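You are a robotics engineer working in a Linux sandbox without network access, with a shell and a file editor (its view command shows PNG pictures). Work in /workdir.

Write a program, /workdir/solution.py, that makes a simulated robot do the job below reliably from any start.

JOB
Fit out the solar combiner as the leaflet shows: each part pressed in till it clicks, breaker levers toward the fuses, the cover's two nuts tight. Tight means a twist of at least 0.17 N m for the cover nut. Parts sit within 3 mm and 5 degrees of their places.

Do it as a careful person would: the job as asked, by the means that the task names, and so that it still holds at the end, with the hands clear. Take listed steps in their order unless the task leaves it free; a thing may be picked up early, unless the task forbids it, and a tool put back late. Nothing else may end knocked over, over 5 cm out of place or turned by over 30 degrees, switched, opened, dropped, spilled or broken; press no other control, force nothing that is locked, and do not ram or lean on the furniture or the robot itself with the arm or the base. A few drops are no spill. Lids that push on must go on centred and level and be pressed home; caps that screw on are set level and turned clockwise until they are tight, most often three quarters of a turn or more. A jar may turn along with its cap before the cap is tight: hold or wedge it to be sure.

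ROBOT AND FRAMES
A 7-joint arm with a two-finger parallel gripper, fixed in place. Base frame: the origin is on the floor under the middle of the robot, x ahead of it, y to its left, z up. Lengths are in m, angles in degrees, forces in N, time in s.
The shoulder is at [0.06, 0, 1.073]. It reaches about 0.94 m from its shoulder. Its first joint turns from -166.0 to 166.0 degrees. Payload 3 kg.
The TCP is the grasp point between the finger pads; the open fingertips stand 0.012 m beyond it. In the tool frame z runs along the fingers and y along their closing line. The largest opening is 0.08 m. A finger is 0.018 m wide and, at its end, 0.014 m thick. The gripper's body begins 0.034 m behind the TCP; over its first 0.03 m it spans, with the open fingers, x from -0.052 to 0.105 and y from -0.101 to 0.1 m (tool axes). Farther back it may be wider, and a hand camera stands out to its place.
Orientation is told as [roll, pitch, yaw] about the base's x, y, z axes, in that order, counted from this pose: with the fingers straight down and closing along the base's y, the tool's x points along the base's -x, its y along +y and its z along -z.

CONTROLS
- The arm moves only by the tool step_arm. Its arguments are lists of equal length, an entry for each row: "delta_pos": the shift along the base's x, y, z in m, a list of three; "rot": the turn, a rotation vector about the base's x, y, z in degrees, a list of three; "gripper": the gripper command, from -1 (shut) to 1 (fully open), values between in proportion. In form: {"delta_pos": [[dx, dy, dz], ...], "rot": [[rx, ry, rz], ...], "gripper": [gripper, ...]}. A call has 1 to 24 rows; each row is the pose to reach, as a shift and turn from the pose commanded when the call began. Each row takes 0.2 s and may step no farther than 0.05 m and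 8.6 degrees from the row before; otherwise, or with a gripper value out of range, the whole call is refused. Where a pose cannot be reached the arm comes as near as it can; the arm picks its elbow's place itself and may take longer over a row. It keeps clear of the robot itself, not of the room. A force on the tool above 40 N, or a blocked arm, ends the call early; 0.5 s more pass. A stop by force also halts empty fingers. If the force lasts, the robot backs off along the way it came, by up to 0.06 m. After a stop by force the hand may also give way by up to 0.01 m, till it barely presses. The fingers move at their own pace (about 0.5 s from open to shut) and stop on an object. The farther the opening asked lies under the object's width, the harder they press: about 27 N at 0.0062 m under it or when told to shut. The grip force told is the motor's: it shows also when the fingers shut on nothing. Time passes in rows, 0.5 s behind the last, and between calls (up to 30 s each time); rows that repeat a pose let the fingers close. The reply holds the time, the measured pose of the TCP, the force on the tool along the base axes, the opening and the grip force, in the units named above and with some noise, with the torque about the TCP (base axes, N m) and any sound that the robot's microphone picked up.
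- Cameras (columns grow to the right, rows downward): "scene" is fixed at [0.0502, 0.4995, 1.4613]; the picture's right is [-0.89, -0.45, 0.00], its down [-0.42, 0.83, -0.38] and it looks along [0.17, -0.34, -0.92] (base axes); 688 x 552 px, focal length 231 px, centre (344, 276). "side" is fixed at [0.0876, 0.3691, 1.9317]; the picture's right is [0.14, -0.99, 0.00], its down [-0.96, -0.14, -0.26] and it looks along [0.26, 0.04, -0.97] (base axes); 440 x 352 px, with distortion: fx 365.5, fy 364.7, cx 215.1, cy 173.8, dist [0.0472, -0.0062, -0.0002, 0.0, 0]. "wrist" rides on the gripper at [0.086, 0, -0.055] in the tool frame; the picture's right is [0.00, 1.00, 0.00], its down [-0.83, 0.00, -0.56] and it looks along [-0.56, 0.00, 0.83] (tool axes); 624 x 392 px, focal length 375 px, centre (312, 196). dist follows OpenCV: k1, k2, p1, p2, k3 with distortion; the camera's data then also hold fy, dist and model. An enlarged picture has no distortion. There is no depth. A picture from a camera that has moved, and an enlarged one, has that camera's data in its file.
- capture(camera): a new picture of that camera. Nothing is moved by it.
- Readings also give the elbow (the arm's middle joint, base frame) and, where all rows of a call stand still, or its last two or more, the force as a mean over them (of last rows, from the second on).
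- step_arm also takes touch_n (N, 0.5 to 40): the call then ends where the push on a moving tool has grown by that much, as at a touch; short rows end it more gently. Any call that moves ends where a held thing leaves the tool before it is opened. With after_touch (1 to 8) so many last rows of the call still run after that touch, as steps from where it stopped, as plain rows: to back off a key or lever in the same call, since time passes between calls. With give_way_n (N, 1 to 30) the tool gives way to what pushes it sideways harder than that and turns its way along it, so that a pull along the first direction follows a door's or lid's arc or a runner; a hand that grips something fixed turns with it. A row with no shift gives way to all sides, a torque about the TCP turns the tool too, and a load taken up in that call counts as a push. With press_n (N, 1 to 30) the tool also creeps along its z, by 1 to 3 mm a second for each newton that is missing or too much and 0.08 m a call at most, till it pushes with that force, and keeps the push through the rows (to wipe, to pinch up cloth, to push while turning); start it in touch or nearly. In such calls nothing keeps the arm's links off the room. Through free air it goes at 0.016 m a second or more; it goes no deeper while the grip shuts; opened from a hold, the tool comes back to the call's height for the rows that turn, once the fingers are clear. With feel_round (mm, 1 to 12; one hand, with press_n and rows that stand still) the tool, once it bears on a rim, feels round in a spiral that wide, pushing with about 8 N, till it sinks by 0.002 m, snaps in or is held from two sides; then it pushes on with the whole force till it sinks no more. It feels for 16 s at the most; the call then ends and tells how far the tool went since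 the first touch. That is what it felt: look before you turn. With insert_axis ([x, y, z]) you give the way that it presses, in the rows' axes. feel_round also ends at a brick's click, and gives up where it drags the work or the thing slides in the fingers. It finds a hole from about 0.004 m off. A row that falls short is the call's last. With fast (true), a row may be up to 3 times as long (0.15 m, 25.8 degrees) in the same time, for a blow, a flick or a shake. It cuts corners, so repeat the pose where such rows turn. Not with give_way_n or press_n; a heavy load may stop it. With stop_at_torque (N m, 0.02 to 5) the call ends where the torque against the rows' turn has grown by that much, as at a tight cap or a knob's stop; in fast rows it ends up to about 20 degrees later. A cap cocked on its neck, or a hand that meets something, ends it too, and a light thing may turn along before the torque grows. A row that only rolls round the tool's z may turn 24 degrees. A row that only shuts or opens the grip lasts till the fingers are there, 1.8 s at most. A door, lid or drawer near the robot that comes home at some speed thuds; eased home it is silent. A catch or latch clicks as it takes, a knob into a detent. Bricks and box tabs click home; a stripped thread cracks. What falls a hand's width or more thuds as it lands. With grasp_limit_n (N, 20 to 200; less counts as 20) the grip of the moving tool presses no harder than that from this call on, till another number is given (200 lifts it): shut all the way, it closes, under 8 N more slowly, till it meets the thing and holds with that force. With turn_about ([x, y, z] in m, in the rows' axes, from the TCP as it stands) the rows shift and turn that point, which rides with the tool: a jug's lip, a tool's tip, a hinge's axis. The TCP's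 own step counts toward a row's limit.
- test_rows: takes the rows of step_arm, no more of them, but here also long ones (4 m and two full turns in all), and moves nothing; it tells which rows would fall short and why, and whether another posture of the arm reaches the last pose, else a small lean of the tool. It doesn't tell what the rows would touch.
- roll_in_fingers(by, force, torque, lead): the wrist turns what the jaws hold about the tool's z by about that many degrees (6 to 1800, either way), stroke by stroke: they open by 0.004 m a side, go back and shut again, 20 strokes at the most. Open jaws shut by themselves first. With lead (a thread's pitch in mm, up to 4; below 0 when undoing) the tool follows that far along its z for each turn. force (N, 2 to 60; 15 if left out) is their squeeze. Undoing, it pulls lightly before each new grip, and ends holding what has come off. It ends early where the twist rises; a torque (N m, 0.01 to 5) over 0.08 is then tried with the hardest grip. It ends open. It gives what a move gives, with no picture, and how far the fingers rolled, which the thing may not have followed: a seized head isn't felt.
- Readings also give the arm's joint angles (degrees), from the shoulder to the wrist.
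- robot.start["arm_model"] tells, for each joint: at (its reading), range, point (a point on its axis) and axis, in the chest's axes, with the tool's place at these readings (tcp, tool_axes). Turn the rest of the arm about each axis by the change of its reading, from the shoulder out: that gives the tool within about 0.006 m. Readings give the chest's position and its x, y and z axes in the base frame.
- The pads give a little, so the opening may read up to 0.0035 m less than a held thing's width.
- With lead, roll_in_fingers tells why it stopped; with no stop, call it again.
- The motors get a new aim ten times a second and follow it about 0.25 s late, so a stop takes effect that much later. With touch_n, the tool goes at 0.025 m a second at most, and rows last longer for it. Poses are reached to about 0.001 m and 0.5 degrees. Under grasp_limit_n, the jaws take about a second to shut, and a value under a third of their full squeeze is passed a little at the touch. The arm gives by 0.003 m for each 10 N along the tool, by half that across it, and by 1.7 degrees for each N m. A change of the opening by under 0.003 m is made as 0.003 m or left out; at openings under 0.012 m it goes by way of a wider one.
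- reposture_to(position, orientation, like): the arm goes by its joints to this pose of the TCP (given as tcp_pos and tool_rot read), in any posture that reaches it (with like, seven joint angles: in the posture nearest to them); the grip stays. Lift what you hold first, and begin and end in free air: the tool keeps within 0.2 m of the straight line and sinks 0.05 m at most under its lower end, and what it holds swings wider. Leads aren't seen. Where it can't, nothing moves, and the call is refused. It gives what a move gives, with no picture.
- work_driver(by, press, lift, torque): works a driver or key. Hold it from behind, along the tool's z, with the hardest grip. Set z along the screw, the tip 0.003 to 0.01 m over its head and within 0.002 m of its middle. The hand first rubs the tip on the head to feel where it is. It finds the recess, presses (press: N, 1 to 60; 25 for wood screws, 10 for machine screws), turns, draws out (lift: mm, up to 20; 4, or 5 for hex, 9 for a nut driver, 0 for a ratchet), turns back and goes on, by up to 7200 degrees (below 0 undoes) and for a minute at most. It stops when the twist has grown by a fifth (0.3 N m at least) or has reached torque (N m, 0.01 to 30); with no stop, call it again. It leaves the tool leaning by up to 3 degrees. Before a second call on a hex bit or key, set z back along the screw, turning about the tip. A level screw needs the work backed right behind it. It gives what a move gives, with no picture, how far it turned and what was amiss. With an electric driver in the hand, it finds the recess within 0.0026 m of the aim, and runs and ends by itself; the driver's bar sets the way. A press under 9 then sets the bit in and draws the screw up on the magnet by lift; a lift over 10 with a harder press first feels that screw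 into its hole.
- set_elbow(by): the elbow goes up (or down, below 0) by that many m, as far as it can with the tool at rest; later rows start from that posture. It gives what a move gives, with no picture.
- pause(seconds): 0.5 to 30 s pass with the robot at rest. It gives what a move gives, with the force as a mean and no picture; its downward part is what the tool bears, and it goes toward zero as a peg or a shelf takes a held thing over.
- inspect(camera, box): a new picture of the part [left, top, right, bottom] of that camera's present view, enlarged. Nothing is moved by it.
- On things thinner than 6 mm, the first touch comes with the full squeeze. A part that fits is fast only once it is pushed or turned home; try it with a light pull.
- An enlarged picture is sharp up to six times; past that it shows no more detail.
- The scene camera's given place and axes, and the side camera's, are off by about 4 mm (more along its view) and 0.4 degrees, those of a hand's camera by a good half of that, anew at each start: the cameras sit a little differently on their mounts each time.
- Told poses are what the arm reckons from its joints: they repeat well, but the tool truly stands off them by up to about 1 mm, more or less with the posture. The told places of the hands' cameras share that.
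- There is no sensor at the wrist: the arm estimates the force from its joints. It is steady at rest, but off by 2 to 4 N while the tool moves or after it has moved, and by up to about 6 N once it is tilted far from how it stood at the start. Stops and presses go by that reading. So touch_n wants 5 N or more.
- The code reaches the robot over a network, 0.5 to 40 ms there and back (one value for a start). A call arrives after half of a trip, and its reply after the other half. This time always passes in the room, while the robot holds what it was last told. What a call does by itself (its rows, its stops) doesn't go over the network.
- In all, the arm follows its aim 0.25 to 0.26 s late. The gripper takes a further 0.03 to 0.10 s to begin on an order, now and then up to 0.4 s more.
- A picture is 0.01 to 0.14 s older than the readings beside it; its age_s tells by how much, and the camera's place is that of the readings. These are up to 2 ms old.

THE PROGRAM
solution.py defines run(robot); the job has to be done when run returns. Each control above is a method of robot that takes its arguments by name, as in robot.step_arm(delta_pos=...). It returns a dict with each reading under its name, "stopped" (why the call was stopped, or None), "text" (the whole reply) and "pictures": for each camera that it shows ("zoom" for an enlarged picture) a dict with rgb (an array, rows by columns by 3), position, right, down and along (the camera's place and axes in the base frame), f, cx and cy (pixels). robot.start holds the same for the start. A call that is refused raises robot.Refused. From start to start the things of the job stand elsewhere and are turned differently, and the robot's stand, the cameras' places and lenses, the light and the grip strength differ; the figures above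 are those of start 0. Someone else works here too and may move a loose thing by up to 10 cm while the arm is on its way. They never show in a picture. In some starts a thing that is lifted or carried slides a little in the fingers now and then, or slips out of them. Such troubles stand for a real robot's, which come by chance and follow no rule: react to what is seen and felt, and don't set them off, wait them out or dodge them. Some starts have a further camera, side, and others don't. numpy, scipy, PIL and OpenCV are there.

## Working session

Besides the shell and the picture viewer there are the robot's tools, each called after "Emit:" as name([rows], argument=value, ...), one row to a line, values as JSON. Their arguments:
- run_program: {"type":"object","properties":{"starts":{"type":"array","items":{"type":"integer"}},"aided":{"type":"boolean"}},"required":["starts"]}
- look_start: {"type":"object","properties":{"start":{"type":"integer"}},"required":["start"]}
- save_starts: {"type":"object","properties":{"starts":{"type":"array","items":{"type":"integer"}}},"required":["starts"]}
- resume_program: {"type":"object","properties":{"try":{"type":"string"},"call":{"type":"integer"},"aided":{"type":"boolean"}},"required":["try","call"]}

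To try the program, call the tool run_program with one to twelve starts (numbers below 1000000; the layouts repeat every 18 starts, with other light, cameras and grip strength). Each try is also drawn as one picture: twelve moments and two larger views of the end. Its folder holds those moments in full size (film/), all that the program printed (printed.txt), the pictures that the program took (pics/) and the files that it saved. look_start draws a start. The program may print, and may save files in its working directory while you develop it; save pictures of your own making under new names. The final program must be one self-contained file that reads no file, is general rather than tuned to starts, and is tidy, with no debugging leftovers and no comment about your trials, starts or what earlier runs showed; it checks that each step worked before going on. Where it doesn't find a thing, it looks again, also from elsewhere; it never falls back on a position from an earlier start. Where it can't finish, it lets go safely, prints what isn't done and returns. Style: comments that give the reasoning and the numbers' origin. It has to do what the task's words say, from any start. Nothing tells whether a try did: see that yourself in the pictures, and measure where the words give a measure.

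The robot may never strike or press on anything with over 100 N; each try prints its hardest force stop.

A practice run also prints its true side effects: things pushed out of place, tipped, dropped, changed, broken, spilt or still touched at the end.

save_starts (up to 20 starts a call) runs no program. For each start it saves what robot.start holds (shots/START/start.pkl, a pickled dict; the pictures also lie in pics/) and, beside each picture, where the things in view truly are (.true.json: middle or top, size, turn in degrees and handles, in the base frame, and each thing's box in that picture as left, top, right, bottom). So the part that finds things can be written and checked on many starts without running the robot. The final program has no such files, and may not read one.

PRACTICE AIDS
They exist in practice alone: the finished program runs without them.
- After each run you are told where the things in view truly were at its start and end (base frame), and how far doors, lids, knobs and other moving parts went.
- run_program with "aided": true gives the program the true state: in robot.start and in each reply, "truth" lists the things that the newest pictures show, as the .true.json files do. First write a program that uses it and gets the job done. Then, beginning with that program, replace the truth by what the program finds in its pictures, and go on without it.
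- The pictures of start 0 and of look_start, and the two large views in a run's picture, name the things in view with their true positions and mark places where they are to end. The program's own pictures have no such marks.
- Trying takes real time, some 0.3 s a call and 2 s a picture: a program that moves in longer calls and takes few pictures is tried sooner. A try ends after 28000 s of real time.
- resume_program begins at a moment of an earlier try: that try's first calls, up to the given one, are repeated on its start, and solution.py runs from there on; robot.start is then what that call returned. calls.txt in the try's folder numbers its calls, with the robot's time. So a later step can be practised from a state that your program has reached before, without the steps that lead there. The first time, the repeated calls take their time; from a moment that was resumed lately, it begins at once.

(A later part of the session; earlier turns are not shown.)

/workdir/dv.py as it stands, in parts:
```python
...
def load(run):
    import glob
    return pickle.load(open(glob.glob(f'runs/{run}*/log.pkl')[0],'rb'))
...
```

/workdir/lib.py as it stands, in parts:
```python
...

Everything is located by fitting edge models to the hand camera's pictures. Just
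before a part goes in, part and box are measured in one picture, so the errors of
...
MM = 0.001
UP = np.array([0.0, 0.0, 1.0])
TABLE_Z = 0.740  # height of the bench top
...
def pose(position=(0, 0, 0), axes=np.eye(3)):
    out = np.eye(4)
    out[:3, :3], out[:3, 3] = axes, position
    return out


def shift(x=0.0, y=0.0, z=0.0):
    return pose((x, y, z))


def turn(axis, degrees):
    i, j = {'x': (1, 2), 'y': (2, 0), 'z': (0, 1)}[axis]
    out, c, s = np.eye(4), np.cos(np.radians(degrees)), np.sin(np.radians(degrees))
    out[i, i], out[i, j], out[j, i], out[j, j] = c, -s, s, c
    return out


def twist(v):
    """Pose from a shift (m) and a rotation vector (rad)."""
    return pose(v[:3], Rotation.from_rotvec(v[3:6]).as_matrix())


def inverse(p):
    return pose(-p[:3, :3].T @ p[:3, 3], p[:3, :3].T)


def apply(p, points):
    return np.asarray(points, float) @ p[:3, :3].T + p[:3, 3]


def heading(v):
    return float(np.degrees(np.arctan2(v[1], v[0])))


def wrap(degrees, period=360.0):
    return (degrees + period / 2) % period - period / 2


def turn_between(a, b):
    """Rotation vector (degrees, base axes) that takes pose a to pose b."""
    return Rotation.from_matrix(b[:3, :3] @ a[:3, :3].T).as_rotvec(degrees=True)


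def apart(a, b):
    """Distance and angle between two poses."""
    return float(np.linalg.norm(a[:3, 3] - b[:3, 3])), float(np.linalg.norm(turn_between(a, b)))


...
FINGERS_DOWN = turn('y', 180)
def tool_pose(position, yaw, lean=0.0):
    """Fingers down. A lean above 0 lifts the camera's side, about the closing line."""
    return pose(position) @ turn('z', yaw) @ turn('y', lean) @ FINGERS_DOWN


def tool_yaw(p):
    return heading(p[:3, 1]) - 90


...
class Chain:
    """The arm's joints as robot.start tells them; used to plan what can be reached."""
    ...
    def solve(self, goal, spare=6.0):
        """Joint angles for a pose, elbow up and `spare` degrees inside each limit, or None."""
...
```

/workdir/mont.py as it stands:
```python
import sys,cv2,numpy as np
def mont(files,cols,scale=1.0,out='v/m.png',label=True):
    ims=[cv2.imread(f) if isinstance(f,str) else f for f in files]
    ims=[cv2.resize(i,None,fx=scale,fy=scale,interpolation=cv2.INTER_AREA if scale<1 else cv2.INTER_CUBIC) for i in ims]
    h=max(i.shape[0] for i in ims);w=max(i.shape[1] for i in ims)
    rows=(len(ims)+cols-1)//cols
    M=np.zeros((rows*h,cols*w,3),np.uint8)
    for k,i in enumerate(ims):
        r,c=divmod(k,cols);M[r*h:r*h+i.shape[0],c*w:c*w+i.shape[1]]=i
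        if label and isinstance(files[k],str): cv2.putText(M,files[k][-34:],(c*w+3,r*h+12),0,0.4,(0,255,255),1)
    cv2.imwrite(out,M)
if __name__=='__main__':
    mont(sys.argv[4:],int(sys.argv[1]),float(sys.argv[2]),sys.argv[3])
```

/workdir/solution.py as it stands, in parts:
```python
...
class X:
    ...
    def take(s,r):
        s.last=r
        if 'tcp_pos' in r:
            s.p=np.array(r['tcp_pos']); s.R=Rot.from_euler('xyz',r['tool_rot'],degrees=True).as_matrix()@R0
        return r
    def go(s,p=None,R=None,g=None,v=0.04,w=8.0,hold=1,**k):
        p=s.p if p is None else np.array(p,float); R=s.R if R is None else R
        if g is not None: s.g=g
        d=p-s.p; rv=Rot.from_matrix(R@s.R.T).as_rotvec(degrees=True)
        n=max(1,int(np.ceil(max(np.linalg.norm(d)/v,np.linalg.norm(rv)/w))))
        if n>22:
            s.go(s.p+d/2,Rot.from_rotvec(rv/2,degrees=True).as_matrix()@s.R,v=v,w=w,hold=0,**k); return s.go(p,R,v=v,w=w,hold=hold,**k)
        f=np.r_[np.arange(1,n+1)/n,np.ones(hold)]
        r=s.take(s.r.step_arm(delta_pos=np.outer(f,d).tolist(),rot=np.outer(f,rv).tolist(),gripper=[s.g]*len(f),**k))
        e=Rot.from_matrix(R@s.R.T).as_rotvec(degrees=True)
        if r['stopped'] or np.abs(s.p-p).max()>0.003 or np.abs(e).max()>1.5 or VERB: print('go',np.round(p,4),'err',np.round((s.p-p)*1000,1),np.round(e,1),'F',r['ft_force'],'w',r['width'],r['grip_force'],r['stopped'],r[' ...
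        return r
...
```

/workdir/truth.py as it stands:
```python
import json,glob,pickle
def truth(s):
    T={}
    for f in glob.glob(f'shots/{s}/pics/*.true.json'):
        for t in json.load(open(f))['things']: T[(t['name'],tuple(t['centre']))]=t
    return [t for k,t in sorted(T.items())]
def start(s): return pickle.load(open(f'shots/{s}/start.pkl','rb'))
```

```bash
cd /workdir; cat > src/c_shape.py <<'E'


# ---------------------------------------------------------------- shapes

def block(x, y, z, bevel=(0, 0)):
    """Corners of a block from its three ranges; bevel cuts its lower and its upper rim."""
    rings = [(z[0], bevel[0]), (z[0] + bevel[0], 0), (z[1] - bevel[1], 0), (z[1], bevel[1])]
    return [(a, b, h) for h, cut in rings for a in (x[0] + cut, x[1] - cut) for b in (y[0] + cut, y[1] - cut)]


def round_bar(diameter, span, centre=(0, 0), axis='z'):
    angles = np.arange(24) * np.pi / 12
    ring = np.c_[np.cos(angles), np.sin(angles)] * diameter / 2 + centre
    return [(a, b, h) if axis == 'z' else (a, h, b) for h in span for a, b in ring]


def patch(x, y, z, facing):
    """A flat rectangle: a range along two axes, one number along the axis that it faces."""
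    a, b, c, d = itertools.product(*(v if np.ndim(v) else (v,) for v in (x, y, z)))
    return np.array([a, b, d, c], float), np.array(facing, float)


def disc(diameter, x, y, z):
    return np.array(round_bar(diameter, (z,), (x, y)))[::2], UP


class Shape:
    """Convex solids and flat prints, with sample points along the edges that a camera can see."""

    def __init__(self, solids, prints=(), spacing=2.5, solid_edges=True):
        self.planes, rows = [], []
        for corners in solids:
            hull = ConvexHull(np.unique(np.array(corners, float), axis=0) * MM)
            self.planes.append(np.unique(hull.equations.round(6), axis=0))
            for face, others in enumerate(hull.neighbors if solid_edges else ()):
                for k, other in enumerate(others):
                    n1, n2 = hull.equations[face, :3], hull.equations[other, :3]
                    if face < other and n1 @ n2 < 0.999:
                        a, b = hull.points[np.delete(hull.simplices[face], k)]
                        rows += self._along(a, b, n1, n2, n1 @ n2 < 0.8, False, spacing)
        for corners, normal in prints:
            for a, b in zip(corners * MM, np.roll(corners, -1, 0) * MM):
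                rows += self._along(a, b, normal, normal, True, True, spacing)
        self.point, self.tangent, self.n1, self.n2, self.crease, self.printed = (
            [np.array(column) for column in zip(*rows)] if rows else [None] * 6)
        self.corners = np.concatenate([np.array(s, float) for s in solids]) * MM
        self.low, self.high = self.corners.min(0), self.corners.max(0)
        self.middle = (self.low + self.high) / 2

    @staticmethod
    def _along(a, b, n1, n2, crease, printed, spacing):
        length = np.linalg.norm(b - a)
        count = int(round(length / (spacing * MM))) or int(length > MM)
        return [(a + (b - a) * (k + 1) / (count + 1), (b - a) / length, n1, n2, crease, printed) for k in range(count)]

    def distance(self, points):
        """How far points (own frame) lie outside; never more than the true distance."""
        return np.min([(points @ p[:, :3].T + p[:, 3]).max(1) for p in self.planes], axis=0)

    def hides(self, points, eye, grown=-0.3 * MM):
        """Which lines of sight (own frame) pass through the shape."""
        hidden = np.zeros(len(points), bool)
        for p in self.planes:
            gap = points @ p[:, :3].T + p[:, 3] - grown
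            rate = (eye - points) @ p[:, :3].T
            when = -gap / np.where(np.abs(rate) < 1e-12, 1e-12, rate)
            enter, leave = np.where(rate < 0, when, 0).max(1), np.where(rate >= 0, when, 1).min(1)
            hidden |= np.maximum(enter, 0) < np.minimum(leave, 1)
        return hidden

    def edges(self, at, eye, blockers=()):
        """Indices of the samples seen from `eye`: outline, creases and prints."""
        own_eye = apply(inverse(at), eye)
        sight = own_eye - self.point
        sight /= np.linalg.norm(sight, axis=1)[:, None]
        c1, c2 = (sight * self.n1).sum(1), (sight * self.n2).sum(1)
        index = np.flatnonzero((c1 * c2 < 0) | (self.crease & (np.minimum(c1, c2) > 0.12)))
        index = index[~self.hides(self.point[index], own_eye)]
        points = apply(at, self.point[index])
        seen = np.ones(len(index), bool)
        for shape, where in blockers:
            back = inverse(where)
            seen &= ~shape.hides(apply(back, points), apply(back, eye), grown=1.0 * MM)
        return index[seen]
E
cat > src/d_models.py <<'E'


# All sizes below were measured in calibrated close-up pictures of the kit.
# The box's frame: origin on the bench under its middle, x toward the breakers, y to the rear.
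FLOOR = 16.3  # the floor of the pockets, which is also the level of the colour marks
POCKET_Y, CLIP_Y = 40.0, -52.0
PLUG_POCKETS = (('red plug', -67.0), ('green plug', -45.5), ('red plug', -24.0))
BREAKER_POCKETS = (24.0, 45.5, 67.0)
FUSE_CLIPS = (('blue fuse', -48.0), ('yellow fuse', -16.0), ('yellow fuse', 16.0), ('blue fuse', 48.0))
POSTS = (-103.0, 103.0)
POST_TOP, STUD_TOP, RIM_TOP = 95.5, 106.0, 33.0


def _box():
    marks = [(x, CLIP_Y, 12.2, 24.2) for _, x in FUSE_CLIPS] + [(x, 8, 16.2, 10.2) for _, x in PLUG_POCKETS]
    pockets = [x for _, x in PLUG_POCKETS] + list(BREAKER_POCKETS)
    marks += [(x, POCKET_Y + dy, 6.2, 8.2) for x in pockets for dy in (-13, 13)]
    prints = [patch((x - w / 2, x + w / 2), (y - d / 2, y + d / 2), FLOOR, UP) for x, y, w, d in marks]
    solids = [block((-124, 124), span, (0, RIM_TOP)) for span in ((-101, -93), (93, 101))]
    solids += [block(span, (-101, 101), (0, RIM_TOP)) for span in ((-124, -116), (116, 124))]
    solids += [round_bar(16, (0, STUD_TOP), (x, 0)) for x in POSTS]
    for centre, half in ((-45.5, 23), (45.5, 39.5)):
        y, z = (POCKET_Y - half - 1.5, POCKET_Y + half + 1.5), (0, FLOOR + 11)
        solids += [block((x - 1.5, x + 1.5), y, z) for x in centre + 21.5 * np.arange(-1.5, 2)]
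        solids += [block((centre - 33, centre + 33), (e - 1, e + 1), z) for e in (POCKET_Y - half, POCKET_Y + half)]
    solids += [block((-60, 60), span, (0, FLOOR + 19)) for span in ((-81, -67), (-37, -23))]
    return Shape(solids, prints, solid_edges=False)


BOX = _box()
E
cat > src/e_vision.py <<'E'


# ---------------------------------------------------------------- pictures

class Picture:
    """A picture with its camera; `mount` corrects the told camera pose, in the camera's own axes."""

    def __init__(self, data, mount=np.eye(4), blockers=()):
        axes = Rotation.from_matrix(np.c_[data['right'], data['down'], data['along']]).as_matrix()
        self.told = pose(data['position'], axes)
        self.focus = np.array([data['f'], data.get('fy', data['f'])])
        self.centre = np.array([data['cx'], data['cy']]) - 0.5
        self.bend = data.get('dist', (0, 0))[:2]
        self.rgb = cv2.GaussianBlur(np.asarray(data['rgb'], np.float32), (0, 0), 0.8)
        self.size = np.array(self.rgb.shape[1::-1])
        self.blockers = list(blockers)
        self.remount(mount)

    def remount(self, mount):
        self.pose = self.told @ mount
        self.eye = self.pose[:3, 3]

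    def project(self, points):
        local = (np.asarray(points) - self.eye) @ self.pose[:3, :3]
        flat = local[..., :2] / np.maximum(local[..., 2:], 1e-3)
        r2 = np.minimum((flat ** 2).sum(-1, keepdims=True), 2.0)
        return flat * (1 + self.bend[0] * r2 + self.bend[1] * r2 ** 2) * self.focus + self.centre

    def scale(self, points):
        """Pixels per metre at these points."""
        return self.focus[0] / np.maximum((np.asarray(points) - self.eye) @ self.pose[:3, 2], 1e-3)

    def shows(self, pixels, border=2):
        return ((pixels >= border) & (pixels <= self.size - 1 - border)).all(-1)

    def sample(self, pixels, image=None):
        grid = np.clip(pixels, -9, 9999).astype(np.float32).reshape(-1, pixels.shape[-2], 2)
        values = cv2.remap(self.rgb if image is None else image, grid, None, cv2.INTER_LINEAR,
                           borderMode=cv2.BORDER_REPLICATE)
        return values.reshape(pixels.shape[:-1] + values.shape[2:])

    def unblocked(self, points):
        seen = self.shows(self.project(points))
        for shape, where in self.blockers:
            back = inverse(where)
            seen[seen] = ~shape.hides(apply(back, points[seen]), apply(back, self.eye), grown=2 * MM)
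        return seen


def colours(rgb, grey=np.ones(3)):
    """How much each pixel looks like each of the kit's colours, 0 to 1, whatever the brightness."""
    r, g, b = np.moveaxis(np.log(rgb / grey + 12), -1, 0)  # the offset calms the grain in dark places

    def ramp(value, low, high):
        return np.clip((value - low) / (high - low), 0, 1)

    return {'red': ramp(r - np.maximum(g, b), 0.30, 0.55) * ramp(b - g, -0.22, -0.12),
            'green': ramp(g - np.maximum(r, b), 0.10, 0.25),
            'blue': ramp(b - np.maximum(r, g - 0.1), 0.15, 0.35),
            'yellow': ramp(g - b, 0.30, 0.55) * ramp(g - r, -0.32, -0.20),
            'orange': ramp(r - g, 0.25, 0.42) * ramp(g - b, 0.12, 0.25)}


def grey_of(rgb):
    """The colour cast: the median tint of the pixels that are nearly grey, as most of the room is."""
    pixels = rgb[::3, ::3].reshape(-1, 3) + 1
    tint = pixels / pixels.mean(1, keepdims=True)
    plain = (np.ptp(tint, axis=1) < 0.3) & (pixels.mean(1) > 25) & (pixels.max(1) < 245)
    return np.median(tint[plain], axis=0) if plain.sum() > 50 else np.ones(3)


def spot_box(picture):
    """Looks for the box's row of colour marks. Returns how well it matches (0 to 1) and the box's pose."""
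    step = 2.5 * MM
    xs, ys = np.arange(-0.5, 1.0, step), np.arange(-1.0, 1.0, step)
    plane = np.dstack(np.broadcast_arrays(xs[None], ys[:, None], TABLE_Z + FLOOR * MM))
    pixels = picture.project(plane)
    rgb = picture.sample(pixels) * picture.shows(pixels)[..., None]
    maps = colours(rgb, grey_of(picture.rgb))
    maps['plain'] = 1 - np.maximum.reduce(list(maps.values()))
    marks = [(kind.split()[0], x, CLIP_Y + dy, 1.0) for kind, x in FUSE_CLIPS for dy in (-5, 5)]
    marks += [(kind.split()[0], x, 8, 1.0) for kind, x in PLUG_POCKETS]
    marks += [('plain', x, CLIP_Y, 0.5) for x in (-80, -32, 0, 32, 80)] + [('plain', x, -12, 0.5) for x in (-40, 0, 40)]
    rows, columns = np.nonzero(cv2.blur(maps['yellow'], (3, 3)) > 0.3)
    best = (0.0, np.eye(4))
    for yaw in range(0, 360, 3) if len(rows) else ():
        for anchor in (-16, 16):  # either yellow mark
            score = 0
            for colour, x, y, weight in marks:
                dx, dy, _ = np.round(apply(turn('z', yaw), [x - anchor, y - CLIP_Y, 0]) * MM / step).astype(int)
                score = score + weight * maps[colour][np.clip(rows + dy, 0, len(ys) - 1),
                                                      np.clip(columns + dx, 0, len(xs) - 1)]
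            k = np.argmax(score)
            match = float(score[k]) / sum(mark[3] for mark in marks)
            if match > best[0]:
                best = (match, shift(xs[columns[k]], ys[rows[k]], TABLE_Z) @ turn('z', yaw)
                        @ shift(-anchor * MM, -CLIP_Y * MM))
    return best
E
cat src/[a-e]_*.py > lib.py; python3 - <<'E'
from lib import *; from truth import *
import time,pickle
from mont import mont
B={};ims=[]
for s in range(18):
    st=start(s); t=time.time(); o=[]
    R=[spot_box(Picture(p)) for p in st['pictures'].values()]
    print(s,[(round(m,2),b[:2,3].round(3).tolist(),round(heading(b[:,0]))) for m,b in R],round(time.time()-t,1))
    B[s]=max(R,key=lambda r:r[0])[1]
    c=Picture(st['pictures']['side']); xs=np.arange(-.8,.8,.004);ys=np.arange(.55,-.4,-.004)
    P=apply(B[s],np.dstack(np.broadcast_arrays(xs[None],ys[:,None],0.)))
    c=Picture(st['pictures']['scene']); u=c.project(P); im=(c.sample(u)*c.shows(u)[...,None]); im=(255*(im/255)**.7).astype(np.uint8)[...,::-1].copy()
    q=apply(inverse(B[s]),[0.06,0,0]); cv2.putText(im,f'{s} {q[0]:.2f} {q[1]:.2f}',(3,15),0,.5,(0,255,255))
    for x in (-.5,0,.5): cv2.line(im,(int((x+.8)/.004),0),(int((x+.8)/.004),300),(0,255,0))
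    for y in (-.2,0,.2,.4): cv2.line(im,(0,int((.55-y)/.004)),(400,int((.55-y)/.004)),(0,255,0))
    ims.append(im)
pickle.dump(B,open('boxes0.pkl','wb')); mont(ims,4)
E
```

```text
0 [(1.0, [0.428, 0.429], -48), (0.53, [0.356, 0.362], 132), (1.0, [0.426, 0.435], -45)] 0.7
1 [(1.0, [0.397, 0.4], -48), (0.5, [0.776, 0.382], 0), (1.0, [0.389, 0.398], -48)] 0.6
2 [(1.0, [0.43, 0.43], -51), (1.0, [0.437, 0.433], -48), (1.0, [0.428, 0.433], -45)] 0.6
3 [(1.0, [0.435, 0.433], -51), (1.0, [0.432, 0.428], -48), (1.0, [0.428, 0.43], -45)] 0.6
4 [(1.0, [0.708, 0.105], -96), (1.0, [0.709, 0.106], -93), (1.0, [0.705, 0.104], -90)] 0.6
5 [(0.98, [0.555, 0.019], -90), (1.0, [0.56, 0.006], -96), (1.0, [0.554, 0.001], -93)] 0.6
6 [(1.0, [0.565, -0.049], -90), (1.0, [0.561, -0.045], -96), (0.99, [0.56, -0.044], -90)] 0.6
7 [(1.0, [0.363, 0.435], -51), (1.0, [0.364, 0.428], -48), (0.87, [0.356, 0.438], -45)] 0.6
8 [(0.93, [0.365, 0.428], -51), (1.0, [0.36, 0.43], -51), (1.0, [0.362, 0.435], -48)] 0.6
9 [(0.93, [0.612, 0.111], -90), (1.0, [0.615, 0.099], -90), (0.92, [0.615, 0.111], -90)] 0.6
10 [(1.0, [0.472, 0.47], -48), (0.73, [0.472, 0.473], -48), (1.0, [0.464, 0.473], -48)] 0.6
11 [(0.91, [0.607, 0.106], -90), (1.0, [0.615, 0.101], -90), (0.5, [0.512, 0.352], 84)] 0.6
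12 [(1.0, [0.355, 0.573], -51), (0.5, [0.664, 0.559], 0), (1.0, [0.352, 0.57], -48)] 0.6
13 [(1.0, [0.497, 0.42], -48), (0.99, [0.498, 0.438], -45), (0.96, [0.503, 0.44], -45)] 0.6
14 [(1.0, [0.355, 0.433], -51), (1.0, [0.357, 0.43], -48), (1.0, [0.362, 0.43], -48)] 0.6
15 [(1.0, [0.352, 0.51], -48), (1.0, [0.363, 0.505], -45), (1.0, [0.354, 0.495], -48)] 0.6
16 [(0.82, [0.435, -0.361], -135), (1.0, [0.43, -0.355], -141), (0.96, [0.433, -0.363], -135)] 0.6
17 [(1.0, [0.424, 0.365], -48), (0.73, [0.428, 0.355], -51), (0.76, [0.426, 0.365], -45)] 0.6
```

View /workdir/v/m.png

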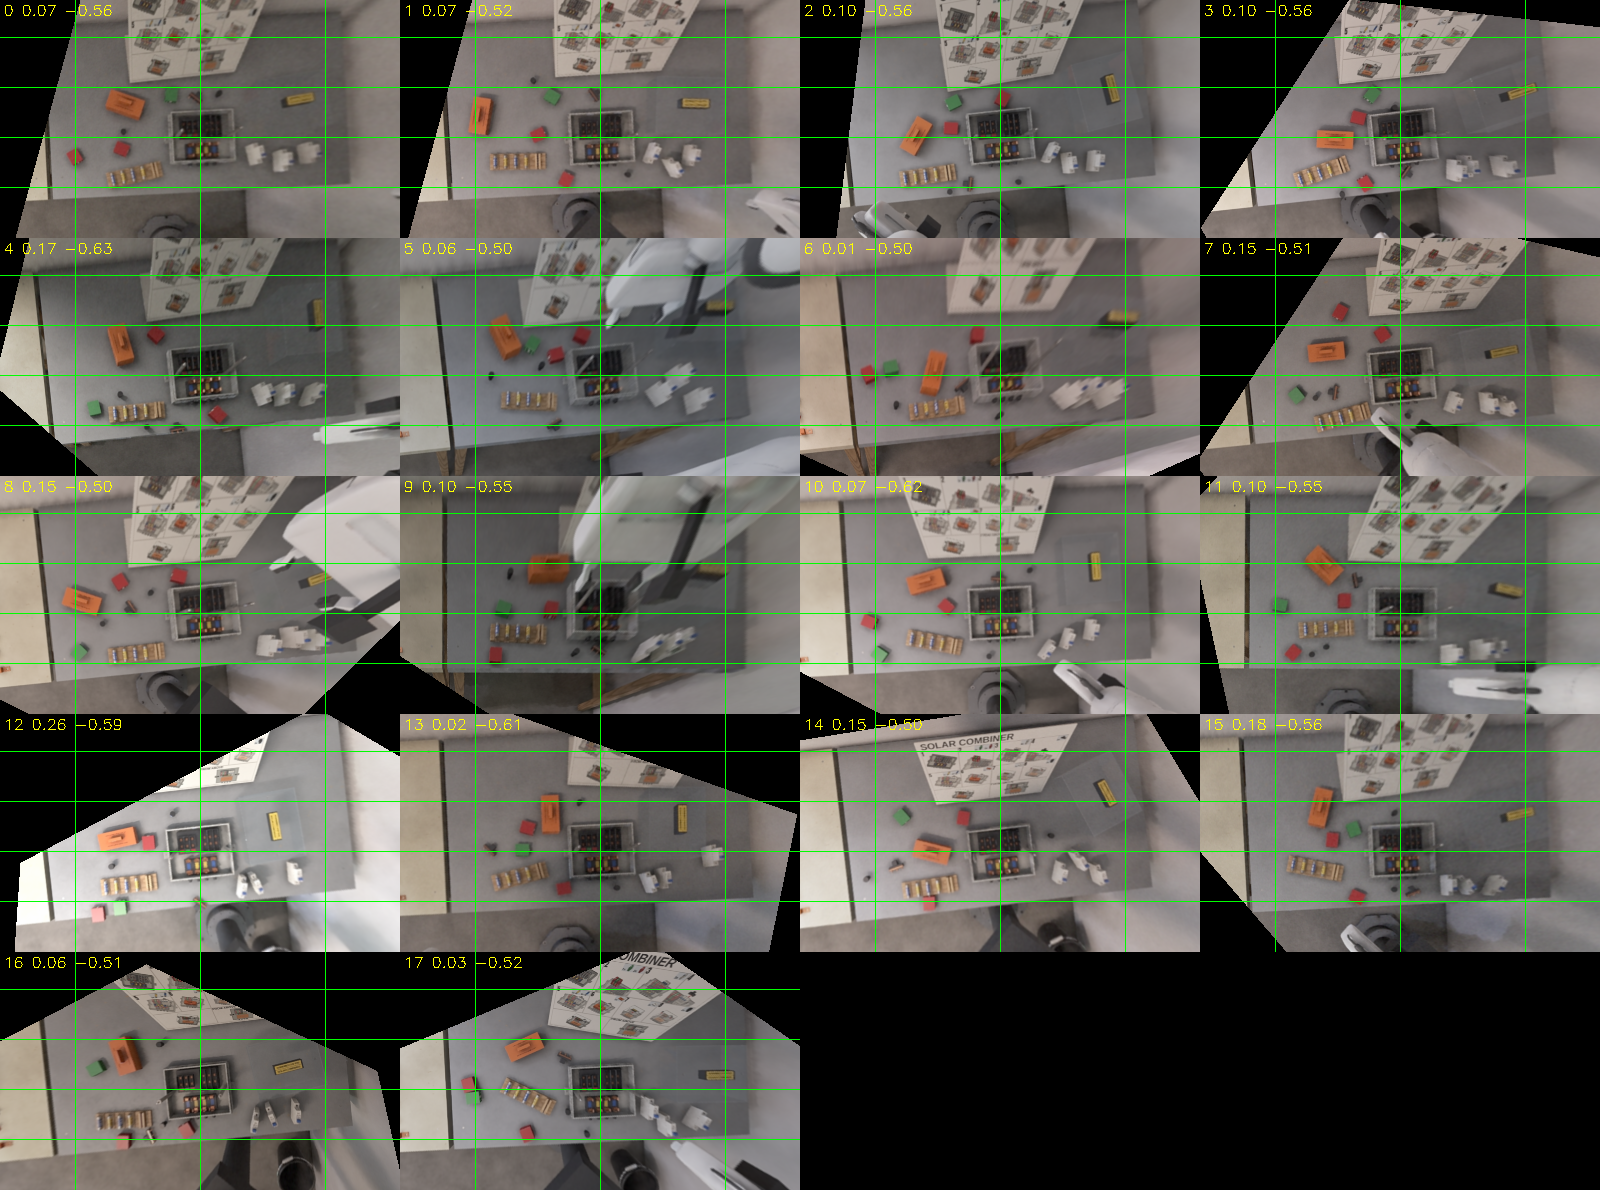

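```bash
cd /workdir
python3 - <<'E'
s=open('src/e_vision.py').read()
s=s.replace("""    maps['plain'] = 1 - np.maximum.reduce(list(maps.values()))
""","""    maps['plain'] = 1 - np.maximum.reduce(list(maps.values()))
    maps = {colour: cv2.GaussianBlur(m, (0, 0), 1.2) for colour, m in maps.items()}  # so that the best match is a peak
""").replace("cv2.blur(maps['yellow'], (3, 3)) > 0.3","maps['yellow'] > 0.3")
open('src/e_vision.py','w').write(s)
E
cat > src/f_fit.py <<'E'


# ---------------------------------------------------------------- fitting shapes to pictures

class Edges:
    """The steps in colour that a picture shows across a shape's edges, within `reach` of where they are expected."""

    def __init__(self, picture, shape, at, reach, blockers=()):
        index = shape.edges(at, picture.eye, picture.blockers + list(blockers))
        points = apply(at, shape.point[index])
        pixels, scale = picture.project(points), picture.scale(points)
        along = picture.project(points + shape.tangent[index] @ at[:3, :3].T * MM) - pixels
        length = np.linalg.norm(along, axis=1)
        keep = picture.shows(pixels, 4) & (length > 0.25 * scale * MM)
        self.picture, self.own, self.pixels, self.scale = picture, shape.point[index[keep]], pixels[keep], scale[keep]
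        along = along[keep] / length[keep, None]
        self.normal = np.c_[-along[:, 1], along[:, 0]]
        if not len(self):
            self.offsets = self.strength = np.zeros((0, 1))
            return
        half = int(np.ceil(reach * np.median(self.scale) * 2)) + 5
        steps = np.arange(-half, half + 1) * 0.5
        line = self.pixels[:, None] + steps[:, None] * self.normal[:, None]
        profile = np.mean([picture.sample(line + k * along[:, None]) for k in (-1.5, 0, 1.5)], axis=0)
        profile = np.sqrt(profile + 8)  # evens out the contrast between light and shade
        slope = np.linalg.norm(profile[:, 4:] - profile[:, :-4], axis=2)
        left, mid, right = slope[:, :-2], slope[:, 1:-1], slope[:, 2:]
        peak = (mid >= left) & (mid > right)
        self.offsets = steps[3:-3] + 0.25 * np.clip((left - right) / np.minimum(left + right - 2 * mid, -1e-6), -2, 2)
        # Grain gives slopes up to about 0.25; the ripples that sharpening leaves beside a step are discounted.
        rival = cv2.dilate(mid, np.ones((1, 15), np.uint8))
        self.strength = peak * mid ** 2 / (mid ** 2 + 0.5 ** 2) * np.clip(2.5 * mid / (rival + 1e-6) - 0.5, 0, 1)

    def __len__(self):
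        return len(self.own)

    def misses(self, at, spread):
        """For each sample: how far (m) the likeliest step lies from the edge, and how much it is trusted."""
        here = ((self.picture.project(apply(at, self.own)) - self.pixels) * self.normal).sum(1)
        miss = (self.offsets - here[:, None]) / self.scale[:, None]
        spread = np.maximum(spread, 0.6 / self.scale)[:, None]
        trust = self.strength * np.exp(-0.5 * (miss / spread) ** 2)
        rows, best = np.arange(len(self)), trust.argmax(1)
        return miss[rows, best], trust[rows, best]

    def gradient(self, at):
        """The samples, and the direction in space that moves each across its edge in the picture."""
        points, axes = apply(at, self.own), self.picture.pose[:3, :3]
        local = (points - self.picture.eye) @ axes
        return points, np.c_[self.normal, -(self.normal * local[:, :2]).sum(1) / local[:, 2]] @ axes.T


ON_BENCH = (20, 20, 0.3, 0.1, 0.1, 20)  # freedom (mm and degrees) of a thing that rests on the bench
EDGE_NOISE = 0.5 * MM  # errors of neighbouring samples go together, so this is more than one sample's scatter


def fit(shape, at, pictures, freedom=ON_BENCH, reach=3.0, axes=np.eye(3), blockers=()):
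    """Moves a shape onto its edges in the pictures, from up to `reach` mm off.

    freedom: how far it may plausibly be shifted along (mm) and turned about (degrees) each of `axes`.
    Returns the pose and the share of its visible edges that the pictures bear out.
    """
    frame = pose(apply(at, shape.middle), axes)
    start, moved = inverse(frame) @ at, np.zeros(6)
    stiffness = np.diag(1 / np.r_[np.array(freedom[:3]) * MM, np.radians(freedom[3:])] ** 2)
    spread = reach * MM * 0.7
    while True:
        found = [e for e in (Edges(p, shape, at, 2 * spread, blockers) for p in pictures) if len(e)]
        if sum(map(len, found)) < 12:
            return at, 0.0
        for _ in range(4):
            normal, right = stiffness.copy(), -stiffness @ moved
            for edges in found:
                miss, trust = edges.misses(at, spread)
                points, across = edges.gradient(at)
                rows = np.c_[across @ axes, np.cross(points - apply(at, shape.middle), across) @ axes]
                weighted = rows.T * trust / max(EDGE_NOISE, spread) ** 2
                normal, right = normal + weighted @ rows, right + weighted @ miss
            moved = moved + np.linalg.solve(normal, right)
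            at = frame @ twist(moved) @ start
        if spread < 0.4 * MM:
            return at, float(np.concatenate([e.misses(at, 0.5 * MM)[1] for e in found]).mean())
        spread *= 0.6


def calibrate(box, pictures):
    """Finds the box's pose and the hand camera's mounting error from views of the box from several sides.

    Each view may be a little off by itself too, as the arm's reckoning is.
    Returns the box's pose and the mount's correction.
    """
    own = [fit(BOX, box, [p], (10, 10, 4, 0.4, 0.4, 5), reach=5)[0] for p in pictures]
    found = [Edges(p, BOX, at, MM) for p, at in zip(pictures, own)]
    targets, trusts = [], []
    for edges, at in zip(found, own):
        miss, trust = edges.misses(at, 0.4 * MM)
        targets.append(edges.pixels + (miss * edges.scale)[:, None] * edges.normal)
        trusts.append(np.sqrt(trust) / EDGE_NOISE / edges.scale)
    # Box: free on the bench. Mount and views: as far off as the robot's description allows.
    sigma = np.r_[0.05, 0.05, 0.5 * MM, 1e-4, 1e-4, 0.2, [2.5 * MM] * 3, [0.004] * 3,
                  ([0.3 * MM] * 3 + [0.001] * 3) * len(pictures)]

    def residuals(v):
        out = [v / sigma]
        for k, (edges, target, trust) in enumerate(zip(found, targets, trusts)):
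            edges.picture.remount(twist(v[6:12]) @ twist(v[12 + 6 * k:]))
            pixels = edges.picture.project(apply(box @ twist(v[:6]), edges.own))
            out.append(((pixels - target) * edges.normal).sum(1) * trust)
        return np.concatenate(out)

    v = np.zeros(len(sigma))
    for _ in range(4):
        now = residuals(v)
        jacobian = np.array([(residuals(v + d) - now) / 1e-6 for d in 1e-6 * np.eye(len(v))]).T
        v -= np.linalg.lstsq(jacobian, now, rcond=None)[0]
    for picture in pictures:
        picture.remount(twist(v[6:12]))
    return box @ twist(v[:6]), twist(v[6:12])
E
cat > src/g_arm.py <<'E'


# ---------------------------------------------------------------- the arm

OPEN = 0.080
CAMERA = pose((0.086, 0, -0.055), np.array([[0, 1, 0], [-0.8267, 0, -0.5627], [-0.5627, 0, 0.8267]]).T)
WRIST_SIZE = np.array([624.0, 392.0])
WRIST_FOCUS = 375.0


def finger_solids(width):
    """Pad, slanting shank and root of both fingers, in the tool frame."""
    solids = []
    for side in (-1, 1):
        def span(a, b):
            return sorted((side * (width / MM / 2 + a), side * (width / MM / 2 + b)))
        solids += [block((-9, 9), span(0, 14.5), (-6, 12)),
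                   block((-9.5, 9.5), span(7, 15), (-6, -5)) + block((-10.5, 10.5), span(16, 26), (-24, -23)),
                   block((-10.5, 10.5), span(10, 26), (-35, -23))]
    return solids


class Arm:
    """Moves, grips and pictures, in terms of poses."""

    def __init__(self, robot):
        self.robot, self.chain = robot, Chain(robot.start)
        self.opening, self.mount, self.sounds = OPEN, np.eye(4), ''
        self.note(robot.start)

    def note(self, reply):
        self.reply = reply
        axes = Rotation.from_euler('xyz', reply['tool_rot'], degrees=True).as_matrix()
        self.pose = pose(reply['tcp_pos'], axes) @ FINGERS_DOWN
        self.width, self.force = reply['width'], np.array(reply['ft_force'])
        self.joints = np.array(reply['joint angles'])
        return reply

    def follow(self, poses, **options):
        """Runs rows through these poses. Returns why it was stopped, or None.

        Rows count from the pose last commanded. Taking the measured pose for it
        also takes out the arm's standing error.
        """
        for first in range(0, len(poses), 20):  # 20 rows turn by less than half a turn
            rows = poses[first:first + 20]
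            reply = self.note(self.robot.step_arm(
                delta_pos=[(p[:3, 3] - self.pose[:3, 3]).tolist() for p in rows],
                rot=[turn_between(self.pose, p).tolist() for p in rows],
                gripper=[2 * self.opening / OPEN - 1] * len(rows), **options))
            if reply['stopped']:
                return reply['stopped']
            if apart(self.pose, rows[-1])[0] > 8 * MM or apart(self.pose, rows[-1])[1] > 1.5:
                if first + 20 < len(poses):
                    return 'the arm fell short'
        return None

    @staticmethod
    def line(start, goal, step=0.04, turn_step=7.0):
        distance, angle = apart(start, goal)
        count = max(1, int(np.ceil(max(distance / step, angle / turn_step))))
        v = np.radians(turn_between(start, goal))
        return [pose(start[:3, 3] + (goal[:3, 3] - start[:3, 3]) * k / count,
                     Rotation.from_rotvec(v * k / count).as_matrix() @ start[:3, :3]) for k in range(1, count + 1)]

    def move(self, goal, step=0.04, turn_step=7.0, **options):
        """A straight move, `step` m in each 0.2 s."""
        return self.follow(self.line(self.pose, goal, step, turn_step), **options)

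    def arc(self, start, goal):
        """Poses along a swing round the shoulder, turning the hand the way that keeps its last joint in range."""
        def polar(p):
            out = p[:3, 3] - self.chain.shoulder
            bearing, yaw = heading(out), tool_yaw(p)
            tilt = Rotation.from_matrix((turn('z', -yaw) @ p @ FINGERS_DOWN)[:3, :3]).as_rotvec()
            return np.r_[np.hypot(*out[:2]), bearing, p[2, 3], wrap(yaw - bearing - 45) + 45, tilt]

        a, b = polar(start), polar(goal)
        a[3] += 360 * np.round((-self.joints[6] - a[3]) / 360)
        for count in itertools.count(1):
            poses = []
            for k in range(count + 1):
                radius, bearing, z, yaw, *tilt = a + (b - a) * k / count
                poses.append(shift(*self.chain.shoulder[:2], z) @ turn('z', bearing) @ shift(radius)
                             @ turn('z', yaw) @ twist(np.r_[0, 0, 0, tilt]) @ FINGERS_DOWN)
            if (np.max([apart(p, q) for p, q in zip(poses, poses[1:])], axis=0) < (0.04, 7.0)).all():
                return poses[1:]

    def set_opening(self, width, **options):
        self.opening = float(np.clip(width, 0, OPEN))
        return self.follow([self.pose], **options)

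    def fingers(self):
        return Shape(finger_solids(self.width), solid_edges=False), self.pose

    def picture(self, points=None, margin=0.01):
        """A hand-camera picture; with points, enlarged to just take them in."""
        zoom = None
        if points is not None:
            local = apply(inverse(self.pose @ CAMERA @ self.mount), points)
            pixels = local[:, :2] / np.maximum(local[:, 2:], 0.02) * WRIST_FOCUS + WRIST_SIZE / 2
            edge = margin * WRIST_FOCUS / max(local[:, 2].mean(), 0.02)
            low, high = np.clip(pixels.min(0) - edge, 0, WRIST_SIZE), np.clip(pixels.max(0) + edge, 0, WRIST_SIZE)
            share = max(((high - low) / WRIST_SIZE).max(), 1 / 5)
            if share < 0.85:
                low = np.clip((low + high - share * WRIST_SIZE) / 2, 0, (1 - share) * WRIST_SIZE)
                zoom = np.r_[low, np.minimum(low + share * WRIST_SIZE, WRIST_SIZE)].tolist()
        reply = self.robot.inspect(camera='wrist', box=zoom) if zoom else self.robot.capture(camera='wrist')
        return Picture(next(iter(reply['pictures'].values())), self.mount, [self.fingers()])

    @staticmethod
    def viewpoint(target, yaw, distance, lean):
        """The tool pose from which the camera has `target` in the middle of its picture."""
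        camera = tool_pose((0, 0, 0), yaw, lean) @ CAMERA
        return tool_pose(np.asarray(target) - camera[:3, 3] - distance * camera[:3, 2], yaw, lean)
E
cat > src/x_dev.py <<'E'


# ---- development wrapper (not in the final program)
import pickle, time
class Rec:
    def __init__(s, robot):
        s.r=robot; s.start=robot.start; s.Refused=robot.Refused; s.pics=[]; s.n=0; s.f=open('trace.txt','w'); s.truth=robot.start.get('truth'); s.last=robot.start
    def __getattr__(s,name):
        def call(**k):
            r=getattr(s.r,name)(**k); s.n+=1
            if r.get('truth'): s.truth=r['truth']
            if r.get('pictures') and name in('capture','inspect'):
                p=dict(next(iter(r['pictures'].values()))); p['rgb']=cv2.imencode('.png',p['rgb'])[1]
                p.update(call=s.n,truth=r.get('truth'),tcp_pos=s.last['tcp_pos'],tool_rot=s.last['tool_rot'],width=s.last['width'],camera=k.get('camera'))
                s.pics.append(p); s.f.write(f'[{s.n}] {name} pic {len(s.pics)-1}\n')
            elif 'tcp_pos' in r:
                s.last=r
                o={a:b for a,b in k.items() if a not in('delta_pos','rot','gripper')}
                extra=[l for l in r['text'].split('\n') if l.split(':')[0] not in ('t','tcp_pos','tool_rot','ft_force','moment','width','grip_force','joint angles','elbow','chest position','chest axes',"joints allow a turn about the tool's z of")]
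                d=(len(k['delta_pos']),np.round(np.array(k['delta_pos'][-1])*1000,1).tolist()) if 'delta_pos' in k else ''
                s.f.write(f"[{s.n}] t{r['t']} {name.replace('step_arm','')} {d} {o or ''} p{r['tcp_pos']} r{r['tool_rot']} F{r['ft_force']} w{r['width']} g{r['grip_force']} j{np.round(r['joint angles']).astype(int).tolist()} {extra or ''}\n")
            else: s.f.write(f"[{s.n}] {name} {r.get('text')}\n")
            s.f.flush(); return r
        return call
    def say(s,*a): s.f.write('## '+' '.join(str(x) for x in a)+'\n'); s.f.flush()
    def save(s,**k): pickle.dump(dict(pics=s.pics,**k),open('log.pkl','wb'))
E
cat > src/e3.py <<'E'
def run(robot):
    robot=Rec(robot); arm=Arm(robot); t0=time.time()
    box=max((spot_box(Picture(p)) for p in robot.start['pictures'].values()),key=lambda r:r[0])[1]
    def go(p):
        r=arm.follow(arm.arc(arm.pose,p)+[p])
        if r or apart(arm.pose,p)[0]>0.003: print('short',r,apart(arm.pose,p))
    pics=[]; mid=apply(box,[0,0,0.016]); by=heading(box[:,0])
    for dy in (180,90,0):
        go(arm.viewpoint(mid,by+90+dy,0.27,12)); pics.append(arm.picture(apply(box,[[x,y,.016] for x in(-.075,.075) for y in(-.065,.058)]),0.012))
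    box,arm.mount=calibrate(box,pics)
    for x,y in ((0.36,0.0),(0,0.02),(-0.36,0.0)):
        P=apply(box,[x,y,0]); 
        for lean in (25,20,15,10,5,0):
            v=arm.viewpoint(P,by+90,0.47,lean)
            if arm.chain.solve(v) is not None: break
        go(v); arm.picture()
    robot.save(box=box,mount=arm.mount)
    print(box[:3,3].round(4),round(heading(box[:,0]),2),(arm.mount[:3,3]*1000).round(1),round(time.time()-t0))
E
cat src/[a-g]_*.py src/x_dev.py src/e3.py > solution.py
cat src/[a-g]_*.py > lib.py; python3 - <<'E'
from lib import *; import pickle,glob,time
L=pickle.load(open(glob.glob('runs/006*/log.pkl')[0],'rb'))
P=[Picture(L[i]) for i in (6,11,16)]
m,b=spot_box(P[0]);print(m,b[:3,3],heading(b[:,0]));t=time.time()
b,m=calibrate(b,P);print(b[:3,3],heading(b[:,0]),m[:3,3]*1000,turn_between(np.eye(4),m),time.time()-t)
for p in P: a,q=fit(BOX,b,[p],(3,3,3,.3,.3,1),1.5); print((a-b)[:3,3]*1000,turn_between(b,a),q)
E
```

```text
0.9729485193888346 [0.35808326 0.57795584 0.74      ] -45.000000000000014
[0.35763226 0.57631117 0.74011027] -44.86002505023749 [-0.15005314 -1.83666561  1.55162378] [-1.83939045e-03 -2.48217531e-06  9.90312852e-02] 0.08675146102905273
[-0.01221809 -0.20698322 -0.2525788 ] [-0.25252094  0.06204265  0.04746834] 0.9007681555676953
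[-0.17902606 -0.18354536 -0.02238873] [-0.10328042  0.10084924 -0.01092287] 0.9296170008868224
[-0.25311503 -0.08339915  0.3259824 ] [-0.12260212  0.17952968 -0.03004788] 0.9285609826209741
```

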